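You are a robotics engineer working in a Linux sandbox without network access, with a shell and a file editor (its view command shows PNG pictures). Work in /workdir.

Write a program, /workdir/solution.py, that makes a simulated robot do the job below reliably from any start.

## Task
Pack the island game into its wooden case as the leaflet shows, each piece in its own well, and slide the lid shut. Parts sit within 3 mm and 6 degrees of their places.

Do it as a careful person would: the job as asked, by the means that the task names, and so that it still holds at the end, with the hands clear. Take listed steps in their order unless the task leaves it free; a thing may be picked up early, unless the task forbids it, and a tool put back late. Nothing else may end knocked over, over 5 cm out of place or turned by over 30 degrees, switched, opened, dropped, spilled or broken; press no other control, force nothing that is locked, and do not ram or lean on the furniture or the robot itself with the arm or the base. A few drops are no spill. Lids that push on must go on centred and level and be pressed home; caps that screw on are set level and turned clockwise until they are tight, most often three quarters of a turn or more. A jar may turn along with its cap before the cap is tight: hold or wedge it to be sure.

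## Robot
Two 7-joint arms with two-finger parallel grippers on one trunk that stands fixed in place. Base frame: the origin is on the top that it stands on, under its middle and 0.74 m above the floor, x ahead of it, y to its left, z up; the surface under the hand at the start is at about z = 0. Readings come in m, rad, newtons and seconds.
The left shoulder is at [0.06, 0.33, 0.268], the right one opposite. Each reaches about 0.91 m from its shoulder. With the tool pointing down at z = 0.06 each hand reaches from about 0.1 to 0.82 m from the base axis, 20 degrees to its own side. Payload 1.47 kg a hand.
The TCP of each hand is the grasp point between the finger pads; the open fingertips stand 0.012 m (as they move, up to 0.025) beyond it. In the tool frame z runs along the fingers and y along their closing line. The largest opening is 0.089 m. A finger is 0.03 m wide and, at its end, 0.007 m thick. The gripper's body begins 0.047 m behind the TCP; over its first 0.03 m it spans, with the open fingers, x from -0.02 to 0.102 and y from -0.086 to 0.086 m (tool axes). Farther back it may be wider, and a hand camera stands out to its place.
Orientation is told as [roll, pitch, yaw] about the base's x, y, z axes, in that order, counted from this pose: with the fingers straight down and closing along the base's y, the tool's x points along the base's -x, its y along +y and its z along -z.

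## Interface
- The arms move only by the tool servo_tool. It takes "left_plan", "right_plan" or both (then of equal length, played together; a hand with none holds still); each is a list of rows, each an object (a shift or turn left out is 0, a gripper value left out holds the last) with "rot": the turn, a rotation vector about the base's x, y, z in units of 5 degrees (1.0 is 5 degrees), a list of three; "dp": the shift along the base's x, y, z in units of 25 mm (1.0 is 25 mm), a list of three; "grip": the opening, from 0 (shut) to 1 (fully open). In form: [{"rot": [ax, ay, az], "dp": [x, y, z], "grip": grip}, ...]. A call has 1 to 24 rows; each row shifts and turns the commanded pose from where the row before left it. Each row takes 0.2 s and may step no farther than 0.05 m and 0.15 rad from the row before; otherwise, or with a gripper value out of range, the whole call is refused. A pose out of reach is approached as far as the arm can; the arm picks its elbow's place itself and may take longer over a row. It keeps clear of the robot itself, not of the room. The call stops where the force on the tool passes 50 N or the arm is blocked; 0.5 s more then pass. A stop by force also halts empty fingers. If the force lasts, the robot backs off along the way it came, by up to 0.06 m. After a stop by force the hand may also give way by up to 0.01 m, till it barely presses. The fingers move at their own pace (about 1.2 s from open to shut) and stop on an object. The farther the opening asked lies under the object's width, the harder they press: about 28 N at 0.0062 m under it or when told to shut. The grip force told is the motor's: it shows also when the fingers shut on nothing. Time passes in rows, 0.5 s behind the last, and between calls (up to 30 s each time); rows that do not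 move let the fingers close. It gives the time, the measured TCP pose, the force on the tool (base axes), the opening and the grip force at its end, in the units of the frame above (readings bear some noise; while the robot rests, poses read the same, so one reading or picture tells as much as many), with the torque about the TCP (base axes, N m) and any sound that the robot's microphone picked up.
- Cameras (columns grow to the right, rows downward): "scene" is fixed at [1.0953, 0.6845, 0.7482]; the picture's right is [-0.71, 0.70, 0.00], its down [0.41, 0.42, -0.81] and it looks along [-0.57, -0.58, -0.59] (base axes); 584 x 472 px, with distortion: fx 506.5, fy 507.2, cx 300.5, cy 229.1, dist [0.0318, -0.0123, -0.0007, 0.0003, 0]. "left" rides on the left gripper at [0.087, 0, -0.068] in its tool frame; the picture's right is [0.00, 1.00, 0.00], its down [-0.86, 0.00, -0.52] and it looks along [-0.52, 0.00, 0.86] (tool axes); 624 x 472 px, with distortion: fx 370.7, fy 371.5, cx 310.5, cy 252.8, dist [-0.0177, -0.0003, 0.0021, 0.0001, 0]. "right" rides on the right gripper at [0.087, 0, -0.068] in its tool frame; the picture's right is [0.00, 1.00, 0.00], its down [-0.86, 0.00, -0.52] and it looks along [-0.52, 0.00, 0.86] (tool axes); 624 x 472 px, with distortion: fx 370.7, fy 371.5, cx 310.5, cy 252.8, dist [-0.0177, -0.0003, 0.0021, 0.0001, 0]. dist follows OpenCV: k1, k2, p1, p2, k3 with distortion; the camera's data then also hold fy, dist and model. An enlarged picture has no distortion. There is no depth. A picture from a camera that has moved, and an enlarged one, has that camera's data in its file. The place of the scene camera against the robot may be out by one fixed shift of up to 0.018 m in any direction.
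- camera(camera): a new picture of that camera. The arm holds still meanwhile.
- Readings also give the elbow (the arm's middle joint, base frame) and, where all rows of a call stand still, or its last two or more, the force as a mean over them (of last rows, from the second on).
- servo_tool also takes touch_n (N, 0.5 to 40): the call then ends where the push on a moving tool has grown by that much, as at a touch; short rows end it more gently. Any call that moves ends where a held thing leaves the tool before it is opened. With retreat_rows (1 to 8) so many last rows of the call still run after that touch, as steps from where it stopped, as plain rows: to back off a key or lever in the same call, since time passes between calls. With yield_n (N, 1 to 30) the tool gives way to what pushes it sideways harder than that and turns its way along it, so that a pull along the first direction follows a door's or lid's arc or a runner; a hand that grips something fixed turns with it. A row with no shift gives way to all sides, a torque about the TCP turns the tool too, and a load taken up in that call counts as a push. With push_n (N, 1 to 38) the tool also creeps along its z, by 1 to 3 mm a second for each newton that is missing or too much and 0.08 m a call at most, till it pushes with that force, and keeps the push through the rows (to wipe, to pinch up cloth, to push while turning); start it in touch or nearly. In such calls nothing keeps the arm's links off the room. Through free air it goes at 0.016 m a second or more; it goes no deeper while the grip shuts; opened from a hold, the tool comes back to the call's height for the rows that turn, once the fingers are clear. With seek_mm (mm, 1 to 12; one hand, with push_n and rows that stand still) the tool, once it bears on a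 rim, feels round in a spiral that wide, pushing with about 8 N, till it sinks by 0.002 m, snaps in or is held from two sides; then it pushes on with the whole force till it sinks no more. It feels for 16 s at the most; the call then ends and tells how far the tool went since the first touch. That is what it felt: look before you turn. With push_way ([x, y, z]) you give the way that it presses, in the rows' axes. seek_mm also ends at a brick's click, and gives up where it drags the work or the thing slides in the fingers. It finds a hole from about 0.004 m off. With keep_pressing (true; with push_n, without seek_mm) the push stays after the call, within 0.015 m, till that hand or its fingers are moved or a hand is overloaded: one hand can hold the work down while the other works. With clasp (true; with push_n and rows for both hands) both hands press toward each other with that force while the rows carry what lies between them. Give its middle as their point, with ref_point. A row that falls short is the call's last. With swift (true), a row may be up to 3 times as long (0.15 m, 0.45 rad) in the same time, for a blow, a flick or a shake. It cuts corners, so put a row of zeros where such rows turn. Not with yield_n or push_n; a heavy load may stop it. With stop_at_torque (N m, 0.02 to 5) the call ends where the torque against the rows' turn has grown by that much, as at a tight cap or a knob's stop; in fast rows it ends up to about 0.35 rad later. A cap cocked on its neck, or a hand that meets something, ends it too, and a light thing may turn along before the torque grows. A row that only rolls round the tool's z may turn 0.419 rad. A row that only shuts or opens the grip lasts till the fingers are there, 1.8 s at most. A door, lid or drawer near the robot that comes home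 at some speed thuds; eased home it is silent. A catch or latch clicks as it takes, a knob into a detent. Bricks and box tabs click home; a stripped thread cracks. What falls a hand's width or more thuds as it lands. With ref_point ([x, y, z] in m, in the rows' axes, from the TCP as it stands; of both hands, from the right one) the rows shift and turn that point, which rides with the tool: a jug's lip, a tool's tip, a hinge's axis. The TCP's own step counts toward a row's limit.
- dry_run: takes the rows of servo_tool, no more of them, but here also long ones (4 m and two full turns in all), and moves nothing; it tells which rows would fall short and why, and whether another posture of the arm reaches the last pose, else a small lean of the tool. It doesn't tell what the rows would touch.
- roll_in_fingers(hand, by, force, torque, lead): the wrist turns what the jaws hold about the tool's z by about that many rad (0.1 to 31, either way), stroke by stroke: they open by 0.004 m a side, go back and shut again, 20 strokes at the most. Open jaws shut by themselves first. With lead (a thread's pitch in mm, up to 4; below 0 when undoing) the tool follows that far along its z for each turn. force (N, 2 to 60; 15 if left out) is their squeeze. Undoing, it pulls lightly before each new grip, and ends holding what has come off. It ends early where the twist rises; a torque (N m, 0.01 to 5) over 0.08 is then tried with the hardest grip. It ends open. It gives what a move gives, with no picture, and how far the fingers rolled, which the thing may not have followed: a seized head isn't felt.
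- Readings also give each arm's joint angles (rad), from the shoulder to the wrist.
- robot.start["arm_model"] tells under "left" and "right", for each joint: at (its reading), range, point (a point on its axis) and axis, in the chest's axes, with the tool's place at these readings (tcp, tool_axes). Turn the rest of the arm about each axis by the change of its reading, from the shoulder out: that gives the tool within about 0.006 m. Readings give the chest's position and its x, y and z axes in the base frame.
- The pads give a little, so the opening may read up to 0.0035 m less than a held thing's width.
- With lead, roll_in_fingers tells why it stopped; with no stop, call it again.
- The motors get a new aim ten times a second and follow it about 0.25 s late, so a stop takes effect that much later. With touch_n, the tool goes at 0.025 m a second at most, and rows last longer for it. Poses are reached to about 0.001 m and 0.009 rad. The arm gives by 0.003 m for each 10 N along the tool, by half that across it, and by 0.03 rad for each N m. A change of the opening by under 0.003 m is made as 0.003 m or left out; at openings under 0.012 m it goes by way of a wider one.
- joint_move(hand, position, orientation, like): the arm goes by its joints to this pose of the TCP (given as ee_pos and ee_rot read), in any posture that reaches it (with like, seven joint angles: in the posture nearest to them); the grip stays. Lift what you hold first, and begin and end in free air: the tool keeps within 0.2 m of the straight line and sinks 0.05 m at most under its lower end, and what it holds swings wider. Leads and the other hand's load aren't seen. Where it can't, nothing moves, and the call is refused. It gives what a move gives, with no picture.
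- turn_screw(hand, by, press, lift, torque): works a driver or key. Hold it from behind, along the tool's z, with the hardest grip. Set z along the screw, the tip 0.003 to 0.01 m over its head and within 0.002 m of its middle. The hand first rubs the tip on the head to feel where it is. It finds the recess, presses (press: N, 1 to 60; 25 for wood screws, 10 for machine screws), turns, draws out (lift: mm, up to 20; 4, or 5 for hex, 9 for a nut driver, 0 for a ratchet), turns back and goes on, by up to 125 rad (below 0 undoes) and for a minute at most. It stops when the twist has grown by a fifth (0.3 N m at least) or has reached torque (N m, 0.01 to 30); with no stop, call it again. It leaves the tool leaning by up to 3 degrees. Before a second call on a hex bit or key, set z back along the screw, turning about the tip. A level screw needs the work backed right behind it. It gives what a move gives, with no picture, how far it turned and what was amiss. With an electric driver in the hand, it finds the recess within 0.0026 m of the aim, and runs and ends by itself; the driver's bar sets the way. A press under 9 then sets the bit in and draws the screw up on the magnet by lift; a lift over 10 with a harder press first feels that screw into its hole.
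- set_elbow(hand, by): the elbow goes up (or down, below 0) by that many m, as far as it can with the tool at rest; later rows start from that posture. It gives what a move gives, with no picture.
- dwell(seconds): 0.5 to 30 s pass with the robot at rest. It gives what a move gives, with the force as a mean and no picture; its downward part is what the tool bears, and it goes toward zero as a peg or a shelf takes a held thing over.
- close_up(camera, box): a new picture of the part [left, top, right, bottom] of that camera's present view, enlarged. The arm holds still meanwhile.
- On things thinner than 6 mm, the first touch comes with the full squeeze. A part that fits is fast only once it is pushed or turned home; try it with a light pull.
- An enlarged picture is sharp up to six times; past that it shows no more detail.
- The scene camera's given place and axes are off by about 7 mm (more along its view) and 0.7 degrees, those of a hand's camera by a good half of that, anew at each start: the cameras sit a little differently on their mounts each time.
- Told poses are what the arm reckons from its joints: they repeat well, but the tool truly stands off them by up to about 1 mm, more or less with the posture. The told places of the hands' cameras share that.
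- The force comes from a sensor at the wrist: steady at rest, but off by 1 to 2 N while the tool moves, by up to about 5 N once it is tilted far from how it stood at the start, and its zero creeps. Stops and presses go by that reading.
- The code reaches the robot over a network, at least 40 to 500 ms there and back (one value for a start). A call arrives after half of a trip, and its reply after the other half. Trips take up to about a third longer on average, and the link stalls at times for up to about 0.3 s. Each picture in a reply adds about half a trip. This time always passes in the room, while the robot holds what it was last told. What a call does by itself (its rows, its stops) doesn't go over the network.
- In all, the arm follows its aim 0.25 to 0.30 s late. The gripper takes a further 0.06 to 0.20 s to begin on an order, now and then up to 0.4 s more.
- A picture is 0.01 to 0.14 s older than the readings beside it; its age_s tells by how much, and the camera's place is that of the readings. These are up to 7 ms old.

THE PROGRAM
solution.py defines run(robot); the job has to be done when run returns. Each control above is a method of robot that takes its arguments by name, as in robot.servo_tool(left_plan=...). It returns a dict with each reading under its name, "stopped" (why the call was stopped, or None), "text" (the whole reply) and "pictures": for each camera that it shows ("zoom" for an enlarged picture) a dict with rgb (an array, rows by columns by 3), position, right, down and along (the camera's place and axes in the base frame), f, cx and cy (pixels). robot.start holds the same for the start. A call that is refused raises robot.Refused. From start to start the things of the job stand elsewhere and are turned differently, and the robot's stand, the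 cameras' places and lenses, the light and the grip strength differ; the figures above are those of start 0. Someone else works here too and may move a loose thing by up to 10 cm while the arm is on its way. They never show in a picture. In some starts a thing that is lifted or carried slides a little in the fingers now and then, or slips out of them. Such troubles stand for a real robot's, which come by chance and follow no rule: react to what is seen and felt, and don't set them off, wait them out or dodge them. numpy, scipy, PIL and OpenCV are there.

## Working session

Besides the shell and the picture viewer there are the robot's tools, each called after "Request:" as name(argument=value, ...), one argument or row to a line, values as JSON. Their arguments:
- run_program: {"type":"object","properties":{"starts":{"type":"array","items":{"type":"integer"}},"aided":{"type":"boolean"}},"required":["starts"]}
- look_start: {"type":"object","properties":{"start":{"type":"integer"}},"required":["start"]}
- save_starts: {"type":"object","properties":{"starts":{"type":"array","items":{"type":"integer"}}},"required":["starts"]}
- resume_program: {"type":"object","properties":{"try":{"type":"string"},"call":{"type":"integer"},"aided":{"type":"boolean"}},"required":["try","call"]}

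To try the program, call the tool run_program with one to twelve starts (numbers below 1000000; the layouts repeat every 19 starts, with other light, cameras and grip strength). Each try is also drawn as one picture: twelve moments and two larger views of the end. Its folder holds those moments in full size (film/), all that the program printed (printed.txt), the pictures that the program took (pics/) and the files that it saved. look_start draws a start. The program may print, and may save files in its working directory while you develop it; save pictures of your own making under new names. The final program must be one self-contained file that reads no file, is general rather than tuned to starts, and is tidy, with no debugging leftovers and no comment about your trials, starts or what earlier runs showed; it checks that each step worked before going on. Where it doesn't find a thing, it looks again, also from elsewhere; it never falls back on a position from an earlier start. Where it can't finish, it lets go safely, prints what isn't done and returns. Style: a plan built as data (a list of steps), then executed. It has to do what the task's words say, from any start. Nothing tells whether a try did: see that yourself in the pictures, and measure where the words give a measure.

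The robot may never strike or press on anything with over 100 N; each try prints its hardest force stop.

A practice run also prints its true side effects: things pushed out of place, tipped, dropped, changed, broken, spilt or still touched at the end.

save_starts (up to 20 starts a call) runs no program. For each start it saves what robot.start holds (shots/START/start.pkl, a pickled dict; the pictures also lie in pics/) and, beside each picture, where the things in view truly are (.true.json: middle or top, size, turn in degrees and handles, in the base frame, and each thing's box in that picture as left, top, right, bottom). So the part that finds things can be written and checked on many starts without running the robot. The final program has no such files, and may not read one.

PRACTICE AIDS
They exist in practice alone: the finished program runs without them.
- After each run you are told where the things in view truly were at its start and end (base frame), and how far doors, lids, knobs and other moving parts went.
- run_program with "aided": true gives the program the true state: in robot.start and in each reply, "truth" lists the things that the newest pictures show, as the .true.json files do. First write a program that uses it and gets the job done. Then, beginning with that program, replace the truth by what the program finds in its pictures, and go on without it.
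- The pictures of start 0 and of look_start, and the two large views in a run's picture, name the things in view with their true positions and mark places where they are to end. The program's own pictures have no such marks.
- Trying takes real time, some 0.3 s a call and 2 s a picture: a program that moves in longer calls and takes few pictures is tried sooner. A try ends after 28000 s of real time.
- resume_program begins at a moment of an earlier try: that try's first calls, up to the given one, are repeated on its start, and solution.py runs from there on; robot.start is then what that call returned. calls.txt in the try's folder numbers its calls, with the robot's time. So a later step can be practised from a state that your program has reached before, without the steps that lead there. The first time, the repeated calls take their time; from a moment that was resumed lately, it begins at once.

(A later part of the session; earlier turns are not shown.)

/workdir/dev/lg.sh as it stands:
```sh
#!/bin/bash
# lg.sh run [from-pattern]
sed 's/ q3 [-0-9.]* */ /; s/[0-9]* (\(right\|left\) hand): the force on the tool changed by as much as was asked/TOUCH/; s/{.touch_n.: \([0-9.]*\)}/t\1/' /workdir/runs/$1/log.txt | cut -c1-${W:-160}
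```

Request:
run_program(
  starts=[0,2,3,5,6,7,8,9,10,11,12,13],
)

```text
start 0: the program ran to its end; ended at 603 s after 347 calls; force stops 0; side effects: none; picture: runs/013_start0/film.png
truly, at the start (base frame, m): game case middle [0.503, 0.002, 0.032], turned 158.0 degrees; player box middle [0.444, -0.285, 0.023], turned 89.0 degrees; player box middle [0.443, -0.415, 0.023], turned 89.0 degrees; player box middle [0.445, -0.22, 0.023], turned 89.0 degrees; player box middle [0.443, -0.35, 0.023], turned 89.0 degrees; card deck middle [0.529, -0.261, 0.027], turned 89.0 degrees; card deck middle [0.528, -0.376, 0.027], turned 89.0 degrees; sand timer middle [0.613, -0.384, 0.017], turned 179.0 degrees; game die middle [0.614, -0.287, 0.015], turned 89.0 degrees; game die middle [0.64, 0.29, 0.015], turned 90.0 degrees; coin pot middle [0.64, 0.21, 0.022], turned 90.0 degrees; lighthouse pawn middle [0.615, -0.222, 0.026], turned 89.0 degrees; sliding lid middle [0.403, 0.371, 0.027], turned -26.0 degrees; island game leaflet middle [0.213, 0.006, 0.133], turned 96.0 degrees; island game tray middle [0.54, 0.29, 0.009], turned 90.0 degrees; island game tray middle [0.529, -0.316, 0.008], turned 89.0 degrees
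truly, at the end (base frame, m): game case middle [0.481, -0.002, 0.032], turned 90.0 degrees; sliding lid middle [0.48, 0.001, 0.064], turned 90.0 degrees; island game tray middle [0.529, -0.316, 0.008], turned 89.0 degrees; island game tray middle [0.54, 0.29, 0.009], turned 90.0 degrees; green shorts middle [0.286, -0.612, 0.036], its own corners (two of the hem, then the upper outer ends) [[0.246, -0.66, 0.005], [0.356, -0.641, 0.005], [0.373, -0.663, 0.03], [0.243, -0.703, 0.009]], the middle of its top edge [0.371, -0.62, 0.049], 19% lying open; clothes basket middle [0.295, -0.61, 0.043], turned 90.0 degrees
Trying to slide the lid shut: the lid is not shut.
The game is packed and the lid is shut. cpu 105

start 2: the program ran to its end; ended at 572 s after 318 calls; force stops 0; side effects: none; picture: runs/013_start2/film.png
truly, at the start (base frame, m): game case middle [0.503, 0.124, 0.032], turned -5.0 degrees; player box middle [0.445, -0.173, 0.023], turned 83.0 degrees; player box middle [0.429, -0.302, 0.023], turned 83.0 degrees; player box middle [0.453, -0.109, 0.023], turned 83.0 degrees; player box middle [0.437, -0.238, 0.023], turned 83.0 degrees; card deck middle [0.533, -0.159, 0.027], turned 83.0 degrees; card deck middle [0.519, -0.273, 0.027], turned 83.0 degrees; sand timer middle [0.602, -0.291, 0.017], turned 173.0 degrees; game die middle [0.614, -0.194, 0.015], turned 83.0 degrees; game die middle [0.614, 0.445, 0.015], turned 90.0 degrees; coin pot middle [0.614, 0.365, 0.022], turned 90.0 degrees; lighthouse pawn middle [0.622, -0.13, 0.026], turned 83.0 degrees; sliding lid middle [0.472, 0.445, 0.028], turned 90.0 degrees; island game tray middle [0.526, -0.214, 0.008], turned 83.0 degrees; island game leaflet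 middle [0.217, 0.073, 0.133], turned 90.0 degrees; island game tray middle [0.514, 0.445, 0.009], turned 90.0 degrees
truly, at the end (base frame, m): game case middle [0.461, 0.08, 0.032], turned 89.0 degrees; sliding lid middle [0.46, 0.084, 0.064], turned 89.0 degrees; island game tray middle [0.514, 0.445, 0.009], turned 90.0 degrees; green shorts middle [0.286, -0.512, 0.036], its own corners (two of the hem, then the upper outer ends) [[0.246, -0.56, 0.005], [0.356, -0.541, 0.005], [0.373, -0.563, 0.03], [0.243, -0.603, 0.009]], the middle of its top edge [0.371, -0.52, 0.049], 19% lying open; clothes basket middle [0.295, -0.51, 0.043], turned 90.0 degrees; island game tray middle [0.526, -0.214, 0.008], turned 83.0 degrees
The game is packed and the lid is shut. cpu 100

start 3: the program ran to its end; ended at 597 s after 321 calls; force stops 0; side effects: none; picture: runs/013_start3/film.png
truly, at the start (base frame, m): game case middle [0.566, -0.019, 0.032], turned 8.0 degrees; player box middle [0.43, -0.285, 0.023], turned 90.0 degrees; player box middle [0.43, -0.415, 0.023], turned 90.0 degrees; player box middle [0.43, -0.22, 0.023], turned 90.0 degrees; player box middle [0.43, -0.35, 0.023], turned 90.0 degrees; card deck middle [0.515, -0.26, 0.027], turned 90.0 degrees; card deck middle [0.515, -0.375, 0.027], turned 90.0 degrees; sand timer middle [0.6, -0.382, 0.017], turned -180.0 degrees; game die middle [0.6, -0.285, 0.015], turned 90.0 degrees; game die middle [0.601, 0.294, 0.015], turned 88.0 degrees; coin pot middle [0.598, 0.214, 0.022], turned 88.0 degrees; lighthouse pawn middle [0.6, -0.22, 0.026], turned 90.0 degrees; sliding lid middle [0.472, 0.237, 0.027], turned 90.0 degrees; island game leaflet middle [0.235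, 0.007, 0.133], turned 91.0 degrees; island game tray middle [0.515, -0.315, 0.008], turned 90.0 degrees; island game tray middle [0.501, 0.297, 0.009], turned 88.0 degrees
truly, at the end (base frame, m): game case middle [0.483, -0.015, 0.032], turned 90.0 degrees; sliding lid middle [0.483, -0.012, 0.064], turned 90.0 degrees; island game tray middle [0.515, -0.315, 0.008], turned 90.0 degrees; island game tray middle [0.501, 0.297, 0.009], turned 88.0 degrees; green shorts middle [0.286, -0.612, 0.036], its own corners (two of the hem, then the upper outer ends) [[0.246, -0.66, 0.005], [0.356, -0.64, 0.005], [0.373, -0.663, 0.03], [0.243, -0.703, 0.009]], the middle of its top edge [0.371, -0.62, 0.049], 19% lying open; clothes basket middle [0.295, -0.61, 0.043], turned 90.0 degrees
The game is packed and the lid is shut. cpu 111

start 5: the program ran to its end; ended at 533 s after 328 calls; force stops 0; side effects: none; picture: runs/013_start5/film.png
truly, at the start (base frame, m): game case middle [0.527, -0.02, 0.032], turned -17.0 degrees; player box middle [0.446, -0.287, 0.023], turned 90.0 degrees; player box middle [0.446, -0.417, 0.023], turned 90.0 degrees; player box middle [0.446, -0.222, 0.023], turned 90.0 degrees; player box middle [0.446, -0.352, 0.023], turned 90.0 degrees; card deck middle [0.531, -0.262, 0.027], turned 90.0 degrees; card deck middle [0.531, -0.377, 0.027], turned 90.0 degrees; sand timer middle [0.616, -0.385, 0.017], turned 180.0 degrees; game die middle [0.616, -0.288, 0.015], turned 90.0 degrees; game die middle [0.605, 0.306, 0.015], turned 93.0 degrees; coin pot middle [0.609, 0.226, 0.022], turned 93.0 degrees; lighthouse pawn middle [0.616, -0.223, 0.026], turned 90.0 degrees; sliding lid middle [0.42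, 0.351, 0.027], turned 37.0 degrees; island game tray middle [0.505, 0.3, 0.009], turned 93.0 degrees; island game leaflet middle [0.203, -0.02, 0.133], turned 93.0 degrees; island game tray middle [0.531, -0.317, 0.008], turned 90.0 degrees
truly, at the end (base frame, m): game case middle [0.482, 0.001, 0.032], turned 89.0 degrees; sliding lid middle [0.482, 0.005, 0.064], turned 89.0 degrees; island game tray middle [0.531, -0.317, 0.008], turned 90.0 degrees; island game tray middle [0.505, 0.3, 0.009], turned 93.0 degrees; green shorts middle [0.286, -0.612, 0.036], its own corners (two of the hem, then the upper outer ends) [[0.246, -0.66, 0.005], [0.356, -0.64, 0.005], [0.373, -0.663, 0.03], [0.243, -0.703, 0.009]], the middle of its top edge [0.371, -0.62, 0.049], 19% lying open; clothes basket middle [0.295, -0.61, 0.043], turned 90.0 degrees
The game is packed and the lid is shut. cpu 117

start 6: the program ran to its end; ended at 594 s after 251 calls; force stops 0; side effects: none; picture: runs/013_start6/film.png
truly, at the start (base frame, m): game case middle [0.524, 0.038, 0.032], turned 16.0 degrees; player box middle [0.43, -0.235, 0.023], turned 90.0 degrees; player box middle [0.43, -0.365, 0.023], turned 90.0 degrees; player box middle [0.43, -0.17, 0.023], turned 90.0 degrees; player box middle [0.43, -0.3, 0.023], turned 90.0 degrees; card deck middle [0.515, -0.21, 0.027], turned 90.0 degrees; card deck middle [0.515, -0.325, 0.027], turned 90.0 degrees; sand timer middle [0.6, -0.332, 0.017], turned -180.0 degrees; game die middle [0.6, -0.235, 0.015], turned 90.0 degrees; game die middle [0.62, 0.372, 0.015], turned 86.0 degrees; coin pot middle [0.615, 0.292, 0.022], turned 86.0 degrees; lighthouse pawn middle [0.6, -0.17, 0.026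], turned 90.0 degrees; sliding lid middle [0.44, 0.456, 0.028], turned 72.0 degrees; island game tray middle [0.515, -0.265, 0.008], turned 90.0 degrees; island game leaflet middle [0.227, -0.019, 0.133], turned 90.0 degrees; island game tray middle [0.52, 0.378, 0.009], turned 86.0 degrees
truly, at the end (base frame, m): game case middle [0.48, 0.013, 0.032], turned 90.0 degrees; player box middle [0.434, -0.065, 0.025], turned 90.0 degrees; player box middle [0.434, -0.013, 0.025], turned 90.0 degrees; player box middle [0.434, 0.039, 0.025], turned 90.0 degrees; player box middle [0.434, 0.091, 0.025], turned 90.0 degrees; card deck middle [0.486, -0.053, 0.028], turned 90.0 degrees; card deck middle [0.526, -0.053, 0.028], turned 90.0 degrees; sand timer middle [0.485, 0.037, 0.023], turned -180.0 degrees; game die middle [0.6, -0.235, 0.015], turned 90.0 degrees; game die middle [0.62, 0.372, 0.015], turned 86.0 degrees; coin pot middle [0.625, 0.203, 0.015], turned -141.0 degrees; lighthouse pawn middle [0.483, 0.102, 0.03], turned 83.0 degrees; sliding lid middle [0.44, 0.456, 0.028], turned 72.0 degrees; island game tray middle [0.52, 0.378, 0.009], turned 86.0 degrees; green shorts middle [0.286, -0.562, 0.036], its own corners (two of the hem, then the upper outer ends) [[0.246, -0.61, 0.005], [0.356, -0.59, 0.005], [0.373, -0.613, 0.03], [0.243, -0.653, 0.009]], the middle of its top edge [0.371, -0.57, 0.049], 19% lying open; island game tray middle [0.515, -0.265, 0.008], turned 90.0 degrees
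Trying to put the green box into its well: the green box has moved.
Trying to put the coin pot into its well: the coin pot slipped out of the fingers.
Trying to put the coin pot into its well: there is no way to take the coin pot.
Trying to put the coin pot into its well: there is no way to take the coin pot.
Trying to put the coin pot into its well: there is no way to take the coin pot.
Trying to put the coin pot into its well: there is no way to take the coin pot.
Trying to put the coin pot into its well: there is no way to take the coin pot.
Not done: put the coin pot into its well; put the first die into its well; put the second die into its well; see that all pieces sit in their wells; feed the lid into its grooves; slide the lid shut;  cpu 252

start 7: the program ran to its end; ended at 744 s after 421 calls; force stops 0; side effects: none; picture: runs/013_start7/film.png
truly, at the start (base frame, m): game case middle [0.431, 0.041, 0.032], turned -176.0 degrees; player box middle [0.387, -0.275, 0.023], turned 86.0 degrees; player box middle [0.377, -0.404, 0.023], turned 86.0 degrees; player box middle [0.392, -0.21, 0.023], turned 86.0 degrees; player box middle [0.382, -0.34, 0.023], turned 86.0 degrees; card deck middle [0.474, -0.256, 0.027], turned 86.0 degrees; card deck middle [0.465, -0.371, 0.027], turned 86.0 degrees; sand timer middle [0.549, -0.385, 0.017], turned 176.0 degrees; game die middle [0.556, -0.288, 0.015], turned 86.0 degrees; game die middle [0.565, 0.33, 0.015], turned 94.0 degrees; coin pot middle [0.571, 0.25, 0.022], turned 94.0 degrees; lighthouse pawn middle [0.561, -0.223, 0.026], turned 86.0 degrees; sliding lid middle [0.378, 0.411, 0.027], turned 4.0 degrees; island game tray middle [0.466, 0.323, 0.009], turned 94.0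 degrees; island game tray middle [0.469, -0.311, 0.008], turned 86.0 degrees; island game leaflet middle [0.173, 0.014, 0.133], turned 87.0 degrees
truly, at the end (base frame, m): game case middle [0.485, -0.001, 0.032], turned 87.0 degrees; sliding lid middle [0.484, 0.003, 0.064], turned 87.0 degrees; island game tray middle [0.466, 0.323, 0.009], turned 94.0 degrees; island game tray middle [0.469, -0.311, 0.008], turned 86.0 degrees; clothes basket middle [0.245, -0.61, 0.043], turned 90.0 degrees; green shorts middle [0.236, -0.612, 0.036], its own corners (two of the hem, then the upper outer ends) [[0.196, -0.66, 0.005], [0.306, -0.641, 0.005], [0.323, -0.663, 0.03], [0.193, -0.703, 0.009]], the middle of its top edge [0.321, -0.62, 0.049], 19% lying open
Trying to find the leaflet: the leaflet is nowhere to be seen.
Trying to find the leaflet: the leaflet is nowhere to be seen.
Trying to find the leaflet: the leaflet is nowhere to be seen.
Trying to find the leaflet: the leaflet is nowhere to be seen.
Trying to find the leaflet more exactly: the leaflet is nowhere to be seen.
Trying to slide the lid shut: the lid is not shut.
Trying to slide the lid shut: the lid is not shut.
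The game is packed and the lid is shut. cpu 178

start 8: the program ran to its end; ended at 1042 s after 446 calls; force stops 0; side effects: none; picture: runs/013_start8/film.png
truly, at the start (base frame, m): game case middle [0.554, 0.123, 0.032], turned 2.0 degrees; player box middle [0.427, -0.193, 0.023], turned 93.0 degrees; player box middle [0.433, -0.322, 0.023], turned 93.0 degrees; player box middle [0.424, -0.128, 0.023], turned 93.0 degrees; player box middle [0.43, -0.258, 0.023], turned 93.0 degrees; card deck middle [0.511, -0.164, 0.027], turned 93.0 degrees; card deck middle [0.516, -0.278, 0.027], turned 93.0 degrees; sand timer middle [0.602, -0.282, 0.017], turned -177.0 degrees; game die middle [0.597, -0.185, 0.015], turned 93.0 degrees; game die middle [0.616, 0.398, 0.015], turned 94.0 degrees; coin pot middle [0.622, 0.319, 0.022], turned 94.0 degrees; lighthouse pawn middle [0.594, -0.12, 0.026], turned 93.0 degrees; sliding lid middle [0.441, 0.426, 0.028], turned 94.0 degrees; island game leaflet middle [0.222, -0.022, 0.133], turned 86.0 degrees; island game tray middle [0.514, -0.219, 0.008], turned 93.0 degrees; island game tray middle [0.516, 0.391, 0.009], turned 94.0 degrees
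truly, at the end (base frame, m): game case middle [0.48, 0.061, 0.032], turned 90.0 degrees; sliding lid middle [0.48, 0.065, 0.064], turned 90.0 degrees; island game tray middle [0.516, 0.391, 0.009], turned 94.0 degrees; green shorts middle [0.286, -0.512, 0.036], its own corners (two of the hem, then the upper outer ends) [[0.246, -0.56, 0.005], [0.356, -0.54, 0.005], [0.373, -0.563, 0.03], [0.243, -0.603, 0.009]], the middle of its top edge [0.371, -0.52, 0.049], 19% lying open; clothes basket middle [0.295, -0.51, 0.043], turned 90.0 degrees; island game tray middle [0.514, -0.219, 0.008], turned 93.0 degrees
Trying to put the lighthouse into its well: the lighthouse does not sit in its well.
Trying to put the lighthouse into its well: the lighthouse has moved.
Trying to put the lighthouse into its well: the lighthouse has moved.
Trying to put the lighthouse into its well: the lighthouse has moved.
Trying to put the lighthouse into its well: the lighthouse has moved.
The game is packed and the lid is shut. cpu 411

start 9: the program ran to its end; ended at 643 s after 342 calls; force stops 0; side effects: none; picture: runs/013_start9/film.png
truly, at the start (base frame, m): game case middle [0.433, -0.058, 0.032], turned -78.0 degrees; player box middle [0.367, -0.339, 0.023], turned 92.0 degrees; player box middle [0.371, -0.469, 0.023], turned 92.0 degrees; player box middle [0.365, -0.274, 0.023], turned 92.0 degrees; player box middle [0.369, -0.404, 0.023], turned 92.0 degrees; card deck middle [0.451, -0.312, 0.027], turned 92.0 degrees; card deck middle [0.455, -0.427, 0.027], turned 92.0 degrees; sand timer middle [0.54, -0.432, 0.017], turned -178.0 degrees; game die middle [0.537, -0.334, 0.015], turned 92.0 degrees; game die middle [0.568,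 0.285, 0.015], turned 87.0 degrees; coin pot middle [0.564, 0.205, 0.022], turned 87.0 degrees; lighthouse pawn middle [0.535, -0.269, 0.026], turned 92.0 degrees; sliding lid middle [0.347, 0.363, 0.027], turned 26.0 degrees; island game tray middle [0.468, 0.291, 0.009], turned 87.0 degrees; island game tray middle [0.453, -0.367, 0.008], turned 92.0 degrees; island game leaflet middle [0.183, -0.026, 0.133], turned 91.0 degrees
truly, at the end (base frame, m): game case middle [0.483, 0.001, 0.032], turned 90.0 degrees; sliding lid middle [0.483, 0.005, 0.064], turned 90.0 degrees; island game tray middle [0.453, -0.367, 0.008], turned 92.0 degrees; island game tray middle [0.468, 0.291, 0.009], turned 87.0 degrees; clothes basket middle [0.245, -0.66, 0.043], turned 90.0 degrees; green shorts middle [0.236, -0.662, 0.036], its own corners (two of the hem, then the upper outer ends) [[0.196, -0.71, 0.005], [0.306, -0.69, 0.005], [0.323, -0.713, 0.03], [0.193, -0.753, 0.009]], the middle of its top edge [0.321, -0.67, 0.049], 19% lying open
Trying to put the orange deck into its well: the orange deck slipped out of the fingers.
The game is packed and the lid is shut. cpu 135

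start 10: the program ran to its end; ended at 529 s after 220 calls; force stops 0; side effects: none; picture: runs/013_start10/film.png
truly, at the start (base frame, m): game case middle [0.506, -0.045, 0.032], turned -167.0 degrees; player box middle [0.43, -0.285, 0.023], turned 90.0 degrees; player box middle [0.43, -0.415, 0.023], turned 90.0 degrees; player box middle [0.43, -0.22, 0.023], turned 90.0 degrees; player box middle [0.43, -0.35, 0.023], turned 90.0 degrees; card deck middle [0.515, -0.26, 0.027], turned 90.0 degrees; card deck middle [0.515, -0.375, 0.027], turned 90.0 degrees; sand timer middle [0.6, -0.382, 0.017], turned -180.0 degrees; game die middle [0.6, -0.285, 0.015], turned 90.0 degrees; game die middle [0.607, 0.303, 0.015], turned 88.0 degrees; coin pot middle [0.604, 0.223, 0.022], turned 88.0 degrees; lighthouse pawn middle [0.6, -0.22, 0.026], turned 90.0 degrees; sliding lid middle [0.465, 0.309, 0.028], turned 88.0 degrees; island game tray middle [0.515, -0.315, 0.008], turned 90.0 degrees; island game tray middle [0.507, 0.307, 0.009], turned 88.0 degrees; island game leaflet middle [0.204, -0.025, 0.133], turned 94.0 degrees
truly, at the end (base frame, m): game case middle [0.483, -0.003, 0.032], turned 89.0 degrees; player box middle [0.435, -0.08, 0.025], turned 89.0 degrees; player box middle [0.437, -0.028, 0.025], turned 89.0 degrees; player box middle [0.437, 0.024, 0.025], turned 89.0 degrees; player box middle [0.438, 0.076, 0.025], turned 89.0 degrees; card deck middle [0.488, -0.07, 0.028], turned 89.0 degrees; card deck middle [0.528, -0.07, 0.028], turned 89.0 degrees; sand timer middle [0.487, 0.021, 0.023], turned 180.0 degrees; game die middle [0.6, -0.285, 0.015], turned 90.0 degrees; game die middle [0.607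, 0.303, 0.015], turned 88.0 degrees; coin pot middle [0.604, 0.223, 0.022], turned 88.0 degrees; lighthouse pawn middle [0.53, 0.088, 0.023], turned -153.0 degrees; sliding lid middle [0.465, 0.309, 0.028], turned 88.0 degrees; island game tray middle [0.507, 0.307, 0.009], turned 88.0 degrees; island game tray middle [0.515, -0.315, 0.008], turned 90.0 degrees; green shorts middle [0.286, -0.612, 0.036], its own corners (two of the hem, then the upper outer ends) [[0.246, -0.66, 0.005], [0.356, -0.64, 0.005], [0.373, -0.663, 0.03], [0.243, -0.703, 0.009]], the middle of its top edge [0.371, -0.62, 0.049], 19% lying open
Trying to put the lighthouse into its well: the lighthouse slipped out of the fingers.
Trying to put the lighthouse into its well: there is no way to take the lighthouse.
Trying to put the lighthouse into its well: there is no way to take the lighthouse.
Trying to put the lighthouse into its well: there is no way to take the lighthouse.
Trying to put the lighthouse into its well: there is no way to take the lighthouse.
Trying to put the lighthouse into its well: there is no way to take the lighthouse.
Not done: put the lighthouse into its well; put the coin pot into its well; put the first die into its well; put the second die into its well; see that all pieces sit in their wells; feed the lid into cpu 226

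start 11: the program ran to its end; ended at 635 s after 352 calls; force stops 0; side effects: none; picture: runs/013_start11/film.png
truly, at the start (base frame, m): game case middle [0.541, -0.003, 0.032], turned -82.0 degrees; player box middle [0.43, -0.285, 0.023], turned 90.0 degrees; player box middle [0.43, -0.415, 0.023], turned 90.0 degrees; player box middle [0.43, -0.22, 0.023], turned 90.0 degrees; player box middle [0.43, -0.35, 0.023], turned 90.0 degrees; card deck middle [0.515, -0.26, 0.027], turned 90.0 degrees; card deck middle [0.515, -0.375, 0.027], turned 90.0 degrees; sand timer middle [0.6, -0.383, 0.017], turned -180.0 degrees; game die middle [0.6, -0.285, 0.015], turned 90.0 degrees; game die middle [0.607, 0.316, 0.015], turned 90.0 degrees; coin pot middle [0.606, 0.236, 0.022], turned 90.0 degrees; lighthouse pawn middle [0.6, -0.22, 0.026], turned 90.0 degrees; sliding lid middle [0.413, 0.383, 0.027], turned 28.0 degrees; island game tray middle [0.507, 0.316, 0.009], turned 90.0 degrees; island game leaflet middle [0.201, 0.002, 0.133], turned 89.0 degrees; island game tray middle [0.515, -0.315, 0.008], turned 90.0 degrees
truly, at the end (base frame, m): game case middle [0.485, -0.006, 0.032], turned 89.0 degrees; sliding lid middle [0.486, -0.002, 0.064], turned 89.0 degrees; island game tray middle [0.507, 0.316, 0.009], turned 90.0 degrees; island game tray middle [0.515, -0.315, 0.008], turned 90.0 degrees; green shorts middle [0.286, -0.612, 0.036], its own corners (two of the hem, then the upper outer ends) [[0.246, -0.66, 0.005], [0.356, -0.641, 0.005], [0.373, -0.663, 0.03], [0.243, -0.703, 0.009]], the middle of its top edge [0.371, -0.62, 0.049], 19% lying open; clothes basket middle [0.295, -0.61, 0.043], turned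 90.0 degrees
Trying to slide the lid shut: the lid is not shut.
The game is packed and the lid is shut. cpu 102

start 12: the program ran to its end; ended at 601 s after 329 calls; force stops 0; side effects: none; picture: runs/013_start12/film.png
truly, at the start (base frame, m): game case middle [0.52, -0.01, 0.032], turned 103.0 degrees; player box middle [0.43, -0.285, 0.023], turned 90.0 degrees; player box middle [0.43, -0.415, 0.023], turned 90.0 degrees; player box middle [0.43, -0.22, 0.023], turned 90.0 degrees; player box middle [0.43, -0.35, 0.023], turned 90.0 degrees; card deck middle [0.515, -0.26, 0.027], turned 90.0 degrees; card deck middle [0.515, -0.375, 0.027], turned 90.0 degrees; sand timer middle [0.6, -0.383, 0.017], turned -180.0 degrees; game die middle [0.6, -0.285, 0.015], turned 90.0 degrees; game die middle [0.625, 0.327, 0.015], turned 92.0 degrees; coin pot middle [0.628, 0.247, 0.022], turned 92.0 degrees; lighthouse pawn middle [0.6, -0.22, 0.026], turned 90.0 degrees; sliding lid middle [0.459, 0.43, 0.027], turned -22.0 degrees; island game tray middle [0.526, 0.324, 0.009], turned 92.0 degrees; island game leaflet middle [0.237, -0.079, 0.133], turned 94.0 degrees; island game tray middle [0.515, -0.315, 0.008], turned 90.0 degrees
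truly, at the end (base frame, m): game case middle [0.481, -0.001, 0.032], turned 90.0 degrees; sliding lid middle [0.482, 0.004, 0.064], turned 90.0 degrees; island game tray middle [0.526, 0.324, 0.009], turned 92.0 degrees; island game tray middle [0.515, -0.315, 0.008], turned 90.0 degrees; green shorts middle [0.286, -0.612, 0.036], its own corners (two of the hem, then the upper outer ends) [[0.246, -0.66, 0.005], [0.356, -0.641, 0.005], [0.373, -0.663, 0.03], [0.243, -0.703, 0.009]], the middle of its top edge [0.371, -0.62, 0.049], 19% lying open; clothes basket middle [0.295, -0.61, 0.043], turned 90.0 degrees
Trying to check the right camera against the case: the views of the right camera do not agree.
The game is packed and the lid is shut. cpu 111

start 13: the program ran to its end; ended at 735 s after 395 calls; force stops 0; side effects: game green is still touched; picture: runs/013_start13/film.png
truly, at the start (base frame, m): game case middle [0.541, 0.098, 0.032], turned 6.0 degrees; player box middle [0.43, -0.185, 0.023], turned 90.0 degrees; player box middle [0.43, -0.315, 0.023], turned 90.0 degrees; player box middle [0.43, -0.12, 0.023], turned 90.0 degrees; player box middle [0.43, -0.25, 0.023], turned 90.0 degrees; card deck middle [0.515, -0.16, 0.027], turned 90.0 degrees; card deck middle [0.515, -0.275, 0.027], turned 90.0 degrees; sand timer middle [0.6, -0.283, 0.017], turned -180.0 degrees; game die middle [0.6, -0.185, 0.015], turned 90.0 degrees; game die middle [0.631, 0.365, 0.015], turned 89.0 degrees; coin pot middle [0.629, 0.285, 0.022], turned 89.0 degrees; lighthouse pawn middle [0.6, -0.12, 0.026], turned 90.0 degrees; sliding lid middle [0.489, 0.369, 0.028], turned 89.0 degrees; island game leaflet middle [0.2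, 0.011, 0.133], turned 101.0 degrees; island game tray middle [0.515, -0.215, 0.008], turned 90.0 degrees; island game tray middle [0.531, 0.367, 0.009], turned 89.0 degrees
truly, at the end (base frame, m): game case middle [0.465, 0.147, 0.032], turned 94.0 degrees; player box middle [0.424, 0.066, 0.025], turned 94.0 degrees; player box middle [0.42, 0.118, 0.025], turned 94.0 degrees; player box middle [0.417, 0.17, 0.025], turned 94.0 degrees; player box middle [0.414, 0.222, 0.025], turned 93.0 degrees; card deck middle [0.475, 0.082, 0.028], turned 94.0 degrees; card deck middle [0.515, 0.084, 0.028], turned 94.0 degrees; sand timer middle [0.469, 0.172, 0.023], turned -176.0 degrees; game die middle [0.514, 0.15, 0.023], turned 94.0 degrees; game die middle [0.511, 0.19, 0.023], turned 92.0 degrees; coin pot middle [0.506, 0.236, 0.026], turned 92.0 degrees; lighthouse pawn middle [0.462, 0.237, 0.03], turned 86.0 degrees; sliding lid middle [0.487, 0.398, 0.028], turned 89.0 degrees; island game leaflet middle [0.203, 0.008, 0.133], turned 101.0 degrees; green shorts middle [0.286, -0.512, 0.036], its own corners (two of the hem, then the upper outer ends) [[0.246, -0.56, 0.005], [0.356, -0.541, 0.005], [0.373, -0.563, 0.03], [0.243, -0.603, 0.009]], the middle of its top edge [0.371, -0.52, 0.049], 19% lying open; clothes basket middle [0.295, -0.51, 0.043], turned 90.0 degrees
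Trying to put the orange deck into its well: the right hand has no clear way.
Trying to feed the lid into its grooves: something is in the way to the case.
Trying to feed the lid into its grooves: something is in the way to the case.
Trying to feed the lid into its grooves: something is in the way to the case.
Trying to feed the lid into its grooves: something is in the way to the case.
Trying to feed the lid into its grooves: something is in the way to the case.
Trying to feed the lid into its grooves: something is in the way to the case.
Not done: feed the lid into its grooves; slide the lid shut; take the hands away. cpu 151
```

```bash
cd /workdir
for s in 6 9 10; do echo == $s; W=220 dev/lg.sh 013_start$s | awk '/^ *> take/{n=0;delete a} {a[n++]=$0} /^ *> find /&&!d{for(i=0;i<n;i++)print a[i]; d=1}' | tail -n 18 | grep -v -e '> follow' -e '< follow'; done
```

```text
== 6
 > take left coin pot [(-0.0 0.0 22.2 y-180.0 l0.0) 30 46]
  #223 t433 l j (615.4 292.8 100.0 y-91.9 l0.2) F 0.2 -0.2 -0.1 T 0.03 0.03 0.0 g88.8/0 
  #224 t435 l s (615.5 292.8 100.1 y-92.0 l0.2) F 0.2 -0.3 -0.1 T 0.04 0.03 0.0 g46.3/0 
   refit coin pot [V225] (614.9 292.7 21.5 y88.0 l0.0) 3.00 True => (614.4 291.9 21.5 y84.6 l0.0) e0.86 p0.41 s1.00 m0.71
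  #226 t437 l s (614.3 292.3 92.1 y-95.6 l0.2) F 0.3 -0.4 -0.1 T 0.06 0.04 0.01 g46.3/0 
  #227 t439 l s (614.2 292.0 43.5 y-95.5 l0.2) F 0.0 -0.2 0.0 T 0.04 0.0 0.01 g46.3/0 t5 
  refit coin pot [V228] (614.4 291.9 21.5 y84.6 l0.0) 1.50 True => (614.5 292.8 21.5 y88.9 l0.0) e0.85 p0.56 s1.00 m0.76
  #229 t442 l s (614.3 292.0 44.0 y-95.5 l0.3) F -0.2 -0.1 0.1 T 0.04 -0.01 0.01 g30.0/17 
 > insert left (0.0 0.0 0.0 y0.0 l0.0)
  > hover left (526.3 98.8 25.3 y90.0 l0.0)
   #230 t444 l s (614.0 292.1 115.6 y-95.5 l0.2) F 0.0 -0.4 -0.3 T 0.06 0.0 0.0 g29.5/16 
   #231 t446 l j (529.8 102.7 114.4 y-90.1 l0.2) F 0.0 -0.6 -0.1 T 0.08 -0.01 0.0 g22.8/0 and): the held thing left the tool
   > measure_load left V232
    > find coin pot
== 9
 > take right orange deck [(-0.0 0.0 19.5 y-0.0 l0.0) 18 34]
  #153 t294 r j (454.4 -426.6 99.9 y91.1 l0.2) F 0.3 -0.6 0.1 T 0.09 0.05 0.0 g89.0/0 
  #154 t296 r s (454.3 -426.5 99.8 y91.1 l0.2) F 0.5 -0.7 0.2 T 0.1 0.08 0.0 g33.9/0 
   refit orange deck [V155] (454.5 -426.6 27.0 y91.3 l0.0) 3.00 True => (454.6 -427.1 27.0 y91.7 l0.0) e0.99 p1.00 s1.00 m1.00
  #156 t297 r s (454.3 -427.3 92.2 y91.6 l0.2) F 0.5 -0.7 0.2 T 0.1 0.08 0.0 g33.9/0 
  #157 t300 r s (454.1 -427.6 46.6 y91.6 l0.2) F 0.2 -0.6 0.1 T 0.08 0.04 0.01 g33.9/0 t5 
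  refit orange deck [V158] (454.6 -427.1 27.0 y91.7 l0.0) 1.50 True => (454.7 -427.0 27.0 y91.6 l0.0) e0.98 p1.00 s0.90 m0.99
  #159 t302 r s (454.1 -427.5 46.8 y91.6 l0.2) F 0.5 -0.5 0.4 T 0.08 0.08 0.01 g17.9/17 
 > insert right (0.0 0.0 0.0 y-0.0 l0.0)
  > hover right (527.0 -66.1 27.8 y90.1 l0.0)
   #160 t303 r s (454.2 -427.4 117.9 y91.6 l0.2) F 0.3 -0.7 -0.3 T 0.09 0.07 0.0 g11.2/0 4 (right hand): the held thing left the tool
   > find orange deck
== 10
 > take right lighthouse [(-0.0 0.0 18.0 y-0.0 l0.0) 20 36]
  #192 t374 r j (600.4 -219.0 99.4 y-91.8 l0.2) F 0.0 0.7 0.1 T -0.09 0.01 -0.01 g88.9/0 
  #193 t376 r s (600.7 -219.0 99.5 y-91.9 l0.3) F 0.1 0.6 0.1 T -0.08 0.02 -0.01 g35.7/0 
   refit lighthouse [V194] (600.7 -219.4 25.5 y-91.9 l0.0) 3.00 True => (600.1 -219.0 25.5 y-92.7 l0.0) e0.74 p0.72 s1.00 m0.73
  #195 t377 r s (600.1 -218.9 91.6 y-92.6 l0.3) F 0.0 0.7 0.0 T -0.1 0.0 -0.01 g36.1/0 
  #196 t380 r s (599.8 -218.7 43.1 y-92.6 l0.3) F 0.0 0.4 0.3 T -0.05 0.02 -0.01 g36.1/0 t5 
  refit lighthouse [V197] (600.1 -219.0 25.5 y-92.7 l0.0) 1.50 True => (600.0 -218.3 25.5 y-92.7 l0.0) e0.75 p0.76 s1.00 m0.75
  #198 t382 r s (599.9 -218.7 43.4 y-92.6 l0.3) F -0.1 0.6 0.1 T -0.08 0.0 -0.01 g19.8/20 
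 > insert right (0.0 0.0 0.0 y180.0 l0.0)
  > hover right (486.9 85.7 29.3 y-90.9 l0.0)
   #199 t384 r s (599.8 -218.5 114.6 y-92.6 l0.3) F -0.2 1.0 -0.1 T -0.14 -0.02 -0.01 g19.4/20 
   #200 t386 r j (487.9 83.7 113.9 y-91.0 l0.5) F -0.1 0.6 0.0 T -0.08 -0.01 0.0 g13.3/0 hand): the held thing left the tool
   > measure_load right V201
    > find lighthouse
```

```bash
cd /workdir && for s in 6 10; do echo == $s; W=250 dev/lg.sh 013_start$s | awk '/^ *> find /{d=1} d' | head -n 42 | grep -v -e '> follow' -e '< follow' | sed 's/ F -\?[0-9].* g/ g/'; done
```

```text
== 6
    > find coin pot
     #233 t449 l j (595.1 103.6 231.3 y180.0 l6.1) g22.8/0 
     #234 t451 l s (595.1 103.6 231.1 y-179.9 l6.1) g88.8/0 
     detect coin pot V235 [(0.0 0.0 0.0 y0.0 l0.0) (0.0 0.0 0.0 y0.0 l90.0)] => [(624.8 203.3 15.0 y-142.7 l90.0) e0.89 p0.72 s1.00 m0.83 (625.0 203.2 15.0 y38.4 l90.0) e0.83 p0.72 s1.00 m0.79 (623.5 208.1 15.0 y128.1 l90.0) e0.62 p0.68 s1.00 m0.64 (
     > inspect coin pot (624.8 203.3 15.0 y-142.7 l90.0)
      #236 t456 l j (624.7 192.3 106.3 y90.0 l0.7) g88.8/0 
      #238 t460 l j (624.4 213.5 106.2 y-90.2 l0.6) g88.8/0 
      #240 t464 l j (635.7 203.6 106.3 y-179.9 l0.7) g88.8/0 
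      detect coin pot V237 [(0.0 0.0 0.0 y0.0 l0.0) (0.0 0.0 0.0 y0.0 l90.0)] => [(625.2 203.2 15.0 y38.5 l90.0) e0.70 p0.77 s1.00 m0.72 (625.4 203.6 15.0 y-139.8 l90.0) e0.58 p0.73 s1.00 m0.63 (623.3 209.0 15.0 y93.6 l90.0) e0.42 p0.64 s1.00 m0.49 (
      detect coin pot V239 [(0.0 0.0 0.0 y0.0 l0.0) (0.0 0.0 0.0 y0.0 l90.0)] => [(624.3 204.4 15.0 y38.2 l90.0) e0.82 p0.66 s0.84 m0.77 (624.9 203.9 15.0 y-141.4 l90.0) e0.72 p0.64 s0.83 m0.69 (628.1 209.2 16.5 y159.7 l0.0) e0.43 p0.68 s0.89 m0.51 (
      detect coin pot V241 [(0.0 0.0 0.0 y0.0 l0.0) (0.0 0.0 0.0 y0.0 l90.0)] => [(625.8 203.6 15.0 y-141.6 l90.0) e0.82 p0.71 s0.94 m0.78 (625.6 203.8 15.0 y38.6 l90.0) e0.81 p0.71 s0.96 m0.77 (629.6 208.3 16.5 y31.4 l0.0) e0.40 p0.62 s1.00 m0.47 (6
      refit coin pot [V237 V239 V241] (624.8 203.3 15.0 y-142.7 l90.0) 4.00 False => (624.9 203.5 13.9 y-141.5 l89.1) e0.80 p0.72 s1.00 m0.78
      refit coin pot [V237 V239 V241] (625.2 203.2 15.0 y38.5 l90.0) 4.00 False => (624.9 203.5 14.0 y38.8 l89.7) e0.82 p0.74 s1.00 m0.79
      refit coin pot [V237 V239 V241] (625.4 203.6 15.0 y-139.8 l90.0) 4.00 False => (624.8 203.5 13.6 y-141.3 l88.9) e0.76 p0.71 s1.00 m0.74
      refit coin pot [V237 V239 V241] (624.3 204.4 15.0 y38.2 l90.0) 4.00 False => (624.9 203.5 13.8 y38.7 l89.7) e0.74 p0.74 s1.00 m0.74
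      refit coin pot [V237 V239 V241] (624.9 203.9 15.0 y-141.4 l90.0) 4.00 False => (624.7 203.4 13.7 y-141.6 l89.0) e0.77 p0.74 s1.00 m0.76
      refit coin pot [V237 V239 V241] (625.8 203.6 15.0 y-141.6 l90.0) 4.00 False => (624.5 203.5 13.3 y-141.6 l89.1) e0.77 p0.72 s1.00 m0.75
      refit coin pot [V237 V239 V241] (625.6 203.8 15.0 y38.6 l90.0) 4.00 False => (624.9 203.5 14.1 y38.8 l89.9) e0.77 p0.74 s1.00 m0.76
      refit coin pot [V237 V239 V241] (624.9 203.5 14.0 y38.8 l89.7) 2.00 False => (624.8 203.4 13.9 y38.9 l89.7) e0.76 p0.75 s1.00 m0.75
     < inspect True
Trying to put the coin pot into its well: the coin pot slipped out of the fingers.
> let_go 
> pack coin pot
 > glance coin pot
  #242 t470 l j (658.1 215.0 123.1 y-159.8 l6.8) g88.8/0 
   refit coin pot [V243] (624.9 203.5 15.0 y38.8 l90.0) 3.00 True => (625.3 203.8 15.0 y38.2 l90.0) e0.80 p0.87 s0.95 m0.83
 < glance True
 choose_grip => None
Trying to put the coin pot into its well: there is no way to take the coin pot.
> let_go 
> pack coin pot
 > glance coin pot
  #244 t501 l j (658.0 215.5 123.5 y-159.9 l6.7) g88.8/0 
   refit coin pot [V245] (625.3 203.8 15.0 y38.2 l90.0) 3.00 True => (625.3 203.8 15.0 y38.2 l90.0) e0.82 p0.88 s0.93 m0.84
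 < glance True
 choose_grip => None
Trying to put the coin pot into its well: there is no way to take the coin pot.
> let_go 
== 10
    > find lighthouse
     #202 t388 r j (478.7 -450.9 260.6 y179.8 l0.4) g13.3/0 
     #203 t391 l j (552.7 85.3 231.4 y180.0 l6.2) g88.9/0 
     detect lighthouse V204 [(0.0 0.0 0.0 y0.0 l0.0) (0.0 0.0 0.0 y0.0 l90.0)] => [(536.4 86.9 30.0 y79.6 l90.0) e0.61 p0.86 s0.91 m0.69 (533.8 86.8 30.0 y-97.7 l90.0) e0.47 p0.75 s0.76 m0.57 (518.2 88.9 30.0 y149.1 l90.0) e0.47 p0.57 s1.00 m0.50 (54
     > inspect lighthouse (536.4 86.9 30.0 y79.6 l90.0)
      #205 t396 l j (536.1 74.4 124.9 y90.1 l0.7) g88.9/0 
      #207 t401 l j (536.6 99.6 125.0 y-90.1 l0.8) g88.9/0 
      #209 t404 l j (549.4 86.6 124.2 y179.7 l0.8) g88.9/0 
      detect lighthouse V206 [(0.0 0.0 0.0 y0.0 l0.0) (0.0 0.0 0.0 y0.0 l90.0)] => [(531.7 83.1 30.0 y60.1 l90.0) e0.52 p0.72 s1.00 m0.59 (530.6 83.8 30.0 y-112.9 l90.0) e0.26 p0.69 s1.00 m0.40 (526.1 76.3 30.0 y171.7 l90.0) e0.24 p0.70 s1.00 m0.39 (
      detect lighthouse V208 [(0.0 0.0 0.0 y0.0 l0.0) (0.0 0.0 0.0 y0.0 l90.0)] => [(531.1 96.3 30.0 y125.2 l90.0) e0.49 p0.78 s0.48 m0.58 (531.2 92.1 30.0 y98.2 l90.0) e0.47 p0.70 s0.55 m0.55 (532.7 91.7 30.0 y-50.1 l90.0) e0.35 p0.61 s0.59 m0.43 (5
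      detect lighthouse V210 [(0.0 0.0 0.0 y0.0 l0.0) (0.0 0.0 0.0 y0.0 l90.0)] => [(536.7 87.7 30.0 y81.8 l90.0) e0.68 p0.78 s0.64 m0.71 (535.4 86.0 30.0 y-102.8 l90.0) e0.37 p0.80 s0.65 m0.52 (520.1 89.0 30.0 y83.6 l90.0) e0.40 p0.54 s1.00 m0.44 (5
      refit lighthouse [V206 V208 V210] (536.4 86.9 30.0 y79.6 l90.0) 4.00 False => (529.8 87.4 22.7 y74.1 l123.4) e0.77 p0.96 s0.76 m0.83
      refit lighthouse [V206 V208 V210] (531.7 83.1 30.0 y60.1 l90.0) 4.00 False => (530.3 85.5 24.8 y62.7 l107.7) e0.45 p0.80 s0.92 m0.56
      refit lighthouse [V206 V208 V210] (530.6 83.8 30.0 y-112.9 l90.0) 4.00 False => (526.9 85.6 29.5 y-106.0 l81.9) e0.35 p0.56 s1.00 m0.42
      refit lighthouse [V206 V208 V210] (531.1 96.3 30.0 y125.2 l90.0) 4.00 False => (531.7 96.4 32.3 y120.7 l81.8) e0.30 p0.52 s0.96 m0.38
      refit lighthouse [V206 V208 V210] (531.2 92.1 30.0 y98.2 l90.0) 4.00 False => (530.5 91.4 28.4 y96.6 l96.6) e0.37 p0.62 s1.00 m0.45
      refit lighthouse [V206 V208 V210] (536.7 87.7 30.0 y81.8 l90.0) 4.00 False => (529.9 87.4 22.8 y76.5 l123.5) e0.77 p0.97 s0.76 m0.84
      refit lighthouse [V206 V208 V210] (535.4 86.0 30.0 y-102.8 l90.0) 4.00 False => (541.2 85.1 24.2 y-100.2 l95.7) e0.31 p0.36 s0.82 m0.33
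      refit lighthouse [V206 V208 V210] (529.9 87.4 22.8 y-100.0 l56.5) 2.00 False => (529.8 87.4 22.7 y75.9 l124.0) e0.76 p0.97 s0.74 m0.83
     < inspect True
Trying to put the lighthouse into its well: the lighthouse slipped out of the fingers.
> let_go 
> pack lighthouse
 > glance lighthouse
  #211 t409 l j (562.8 99.6 131.1 y-160.1 l7.0) g88.9/0 
   refit lighthouse [V212] (529.9 87.4 22.8 y-100.0 l56.5) 3.00 False => (530.4 87.4 23.2 y77.3 l123.0) e0.93 p0.91 s0.47 m0.93
 < glance True
 choose_grip => None
Trying to put the lighthouse into its well: there is no way to take the lighthouse.
> let_go 
> pack lighthouse
 > glance lighthouse
  #213 t440 l j (562.6 99.2 131.3 y-160.2 l7.0) g88.9/0 
   refit lighthouse [V214] (530.4 87.4 23.2 y-99.0 l57.0) 3.00 False => (530.8 87.6 23.4 y77.7 l122.2) e1.00 p0.92 s0.47 m0.97
 < glance True
 choose_grip => None
Trying to put the lighthouse into its well: there is no way to take the lighthouse.
> let_go 
```

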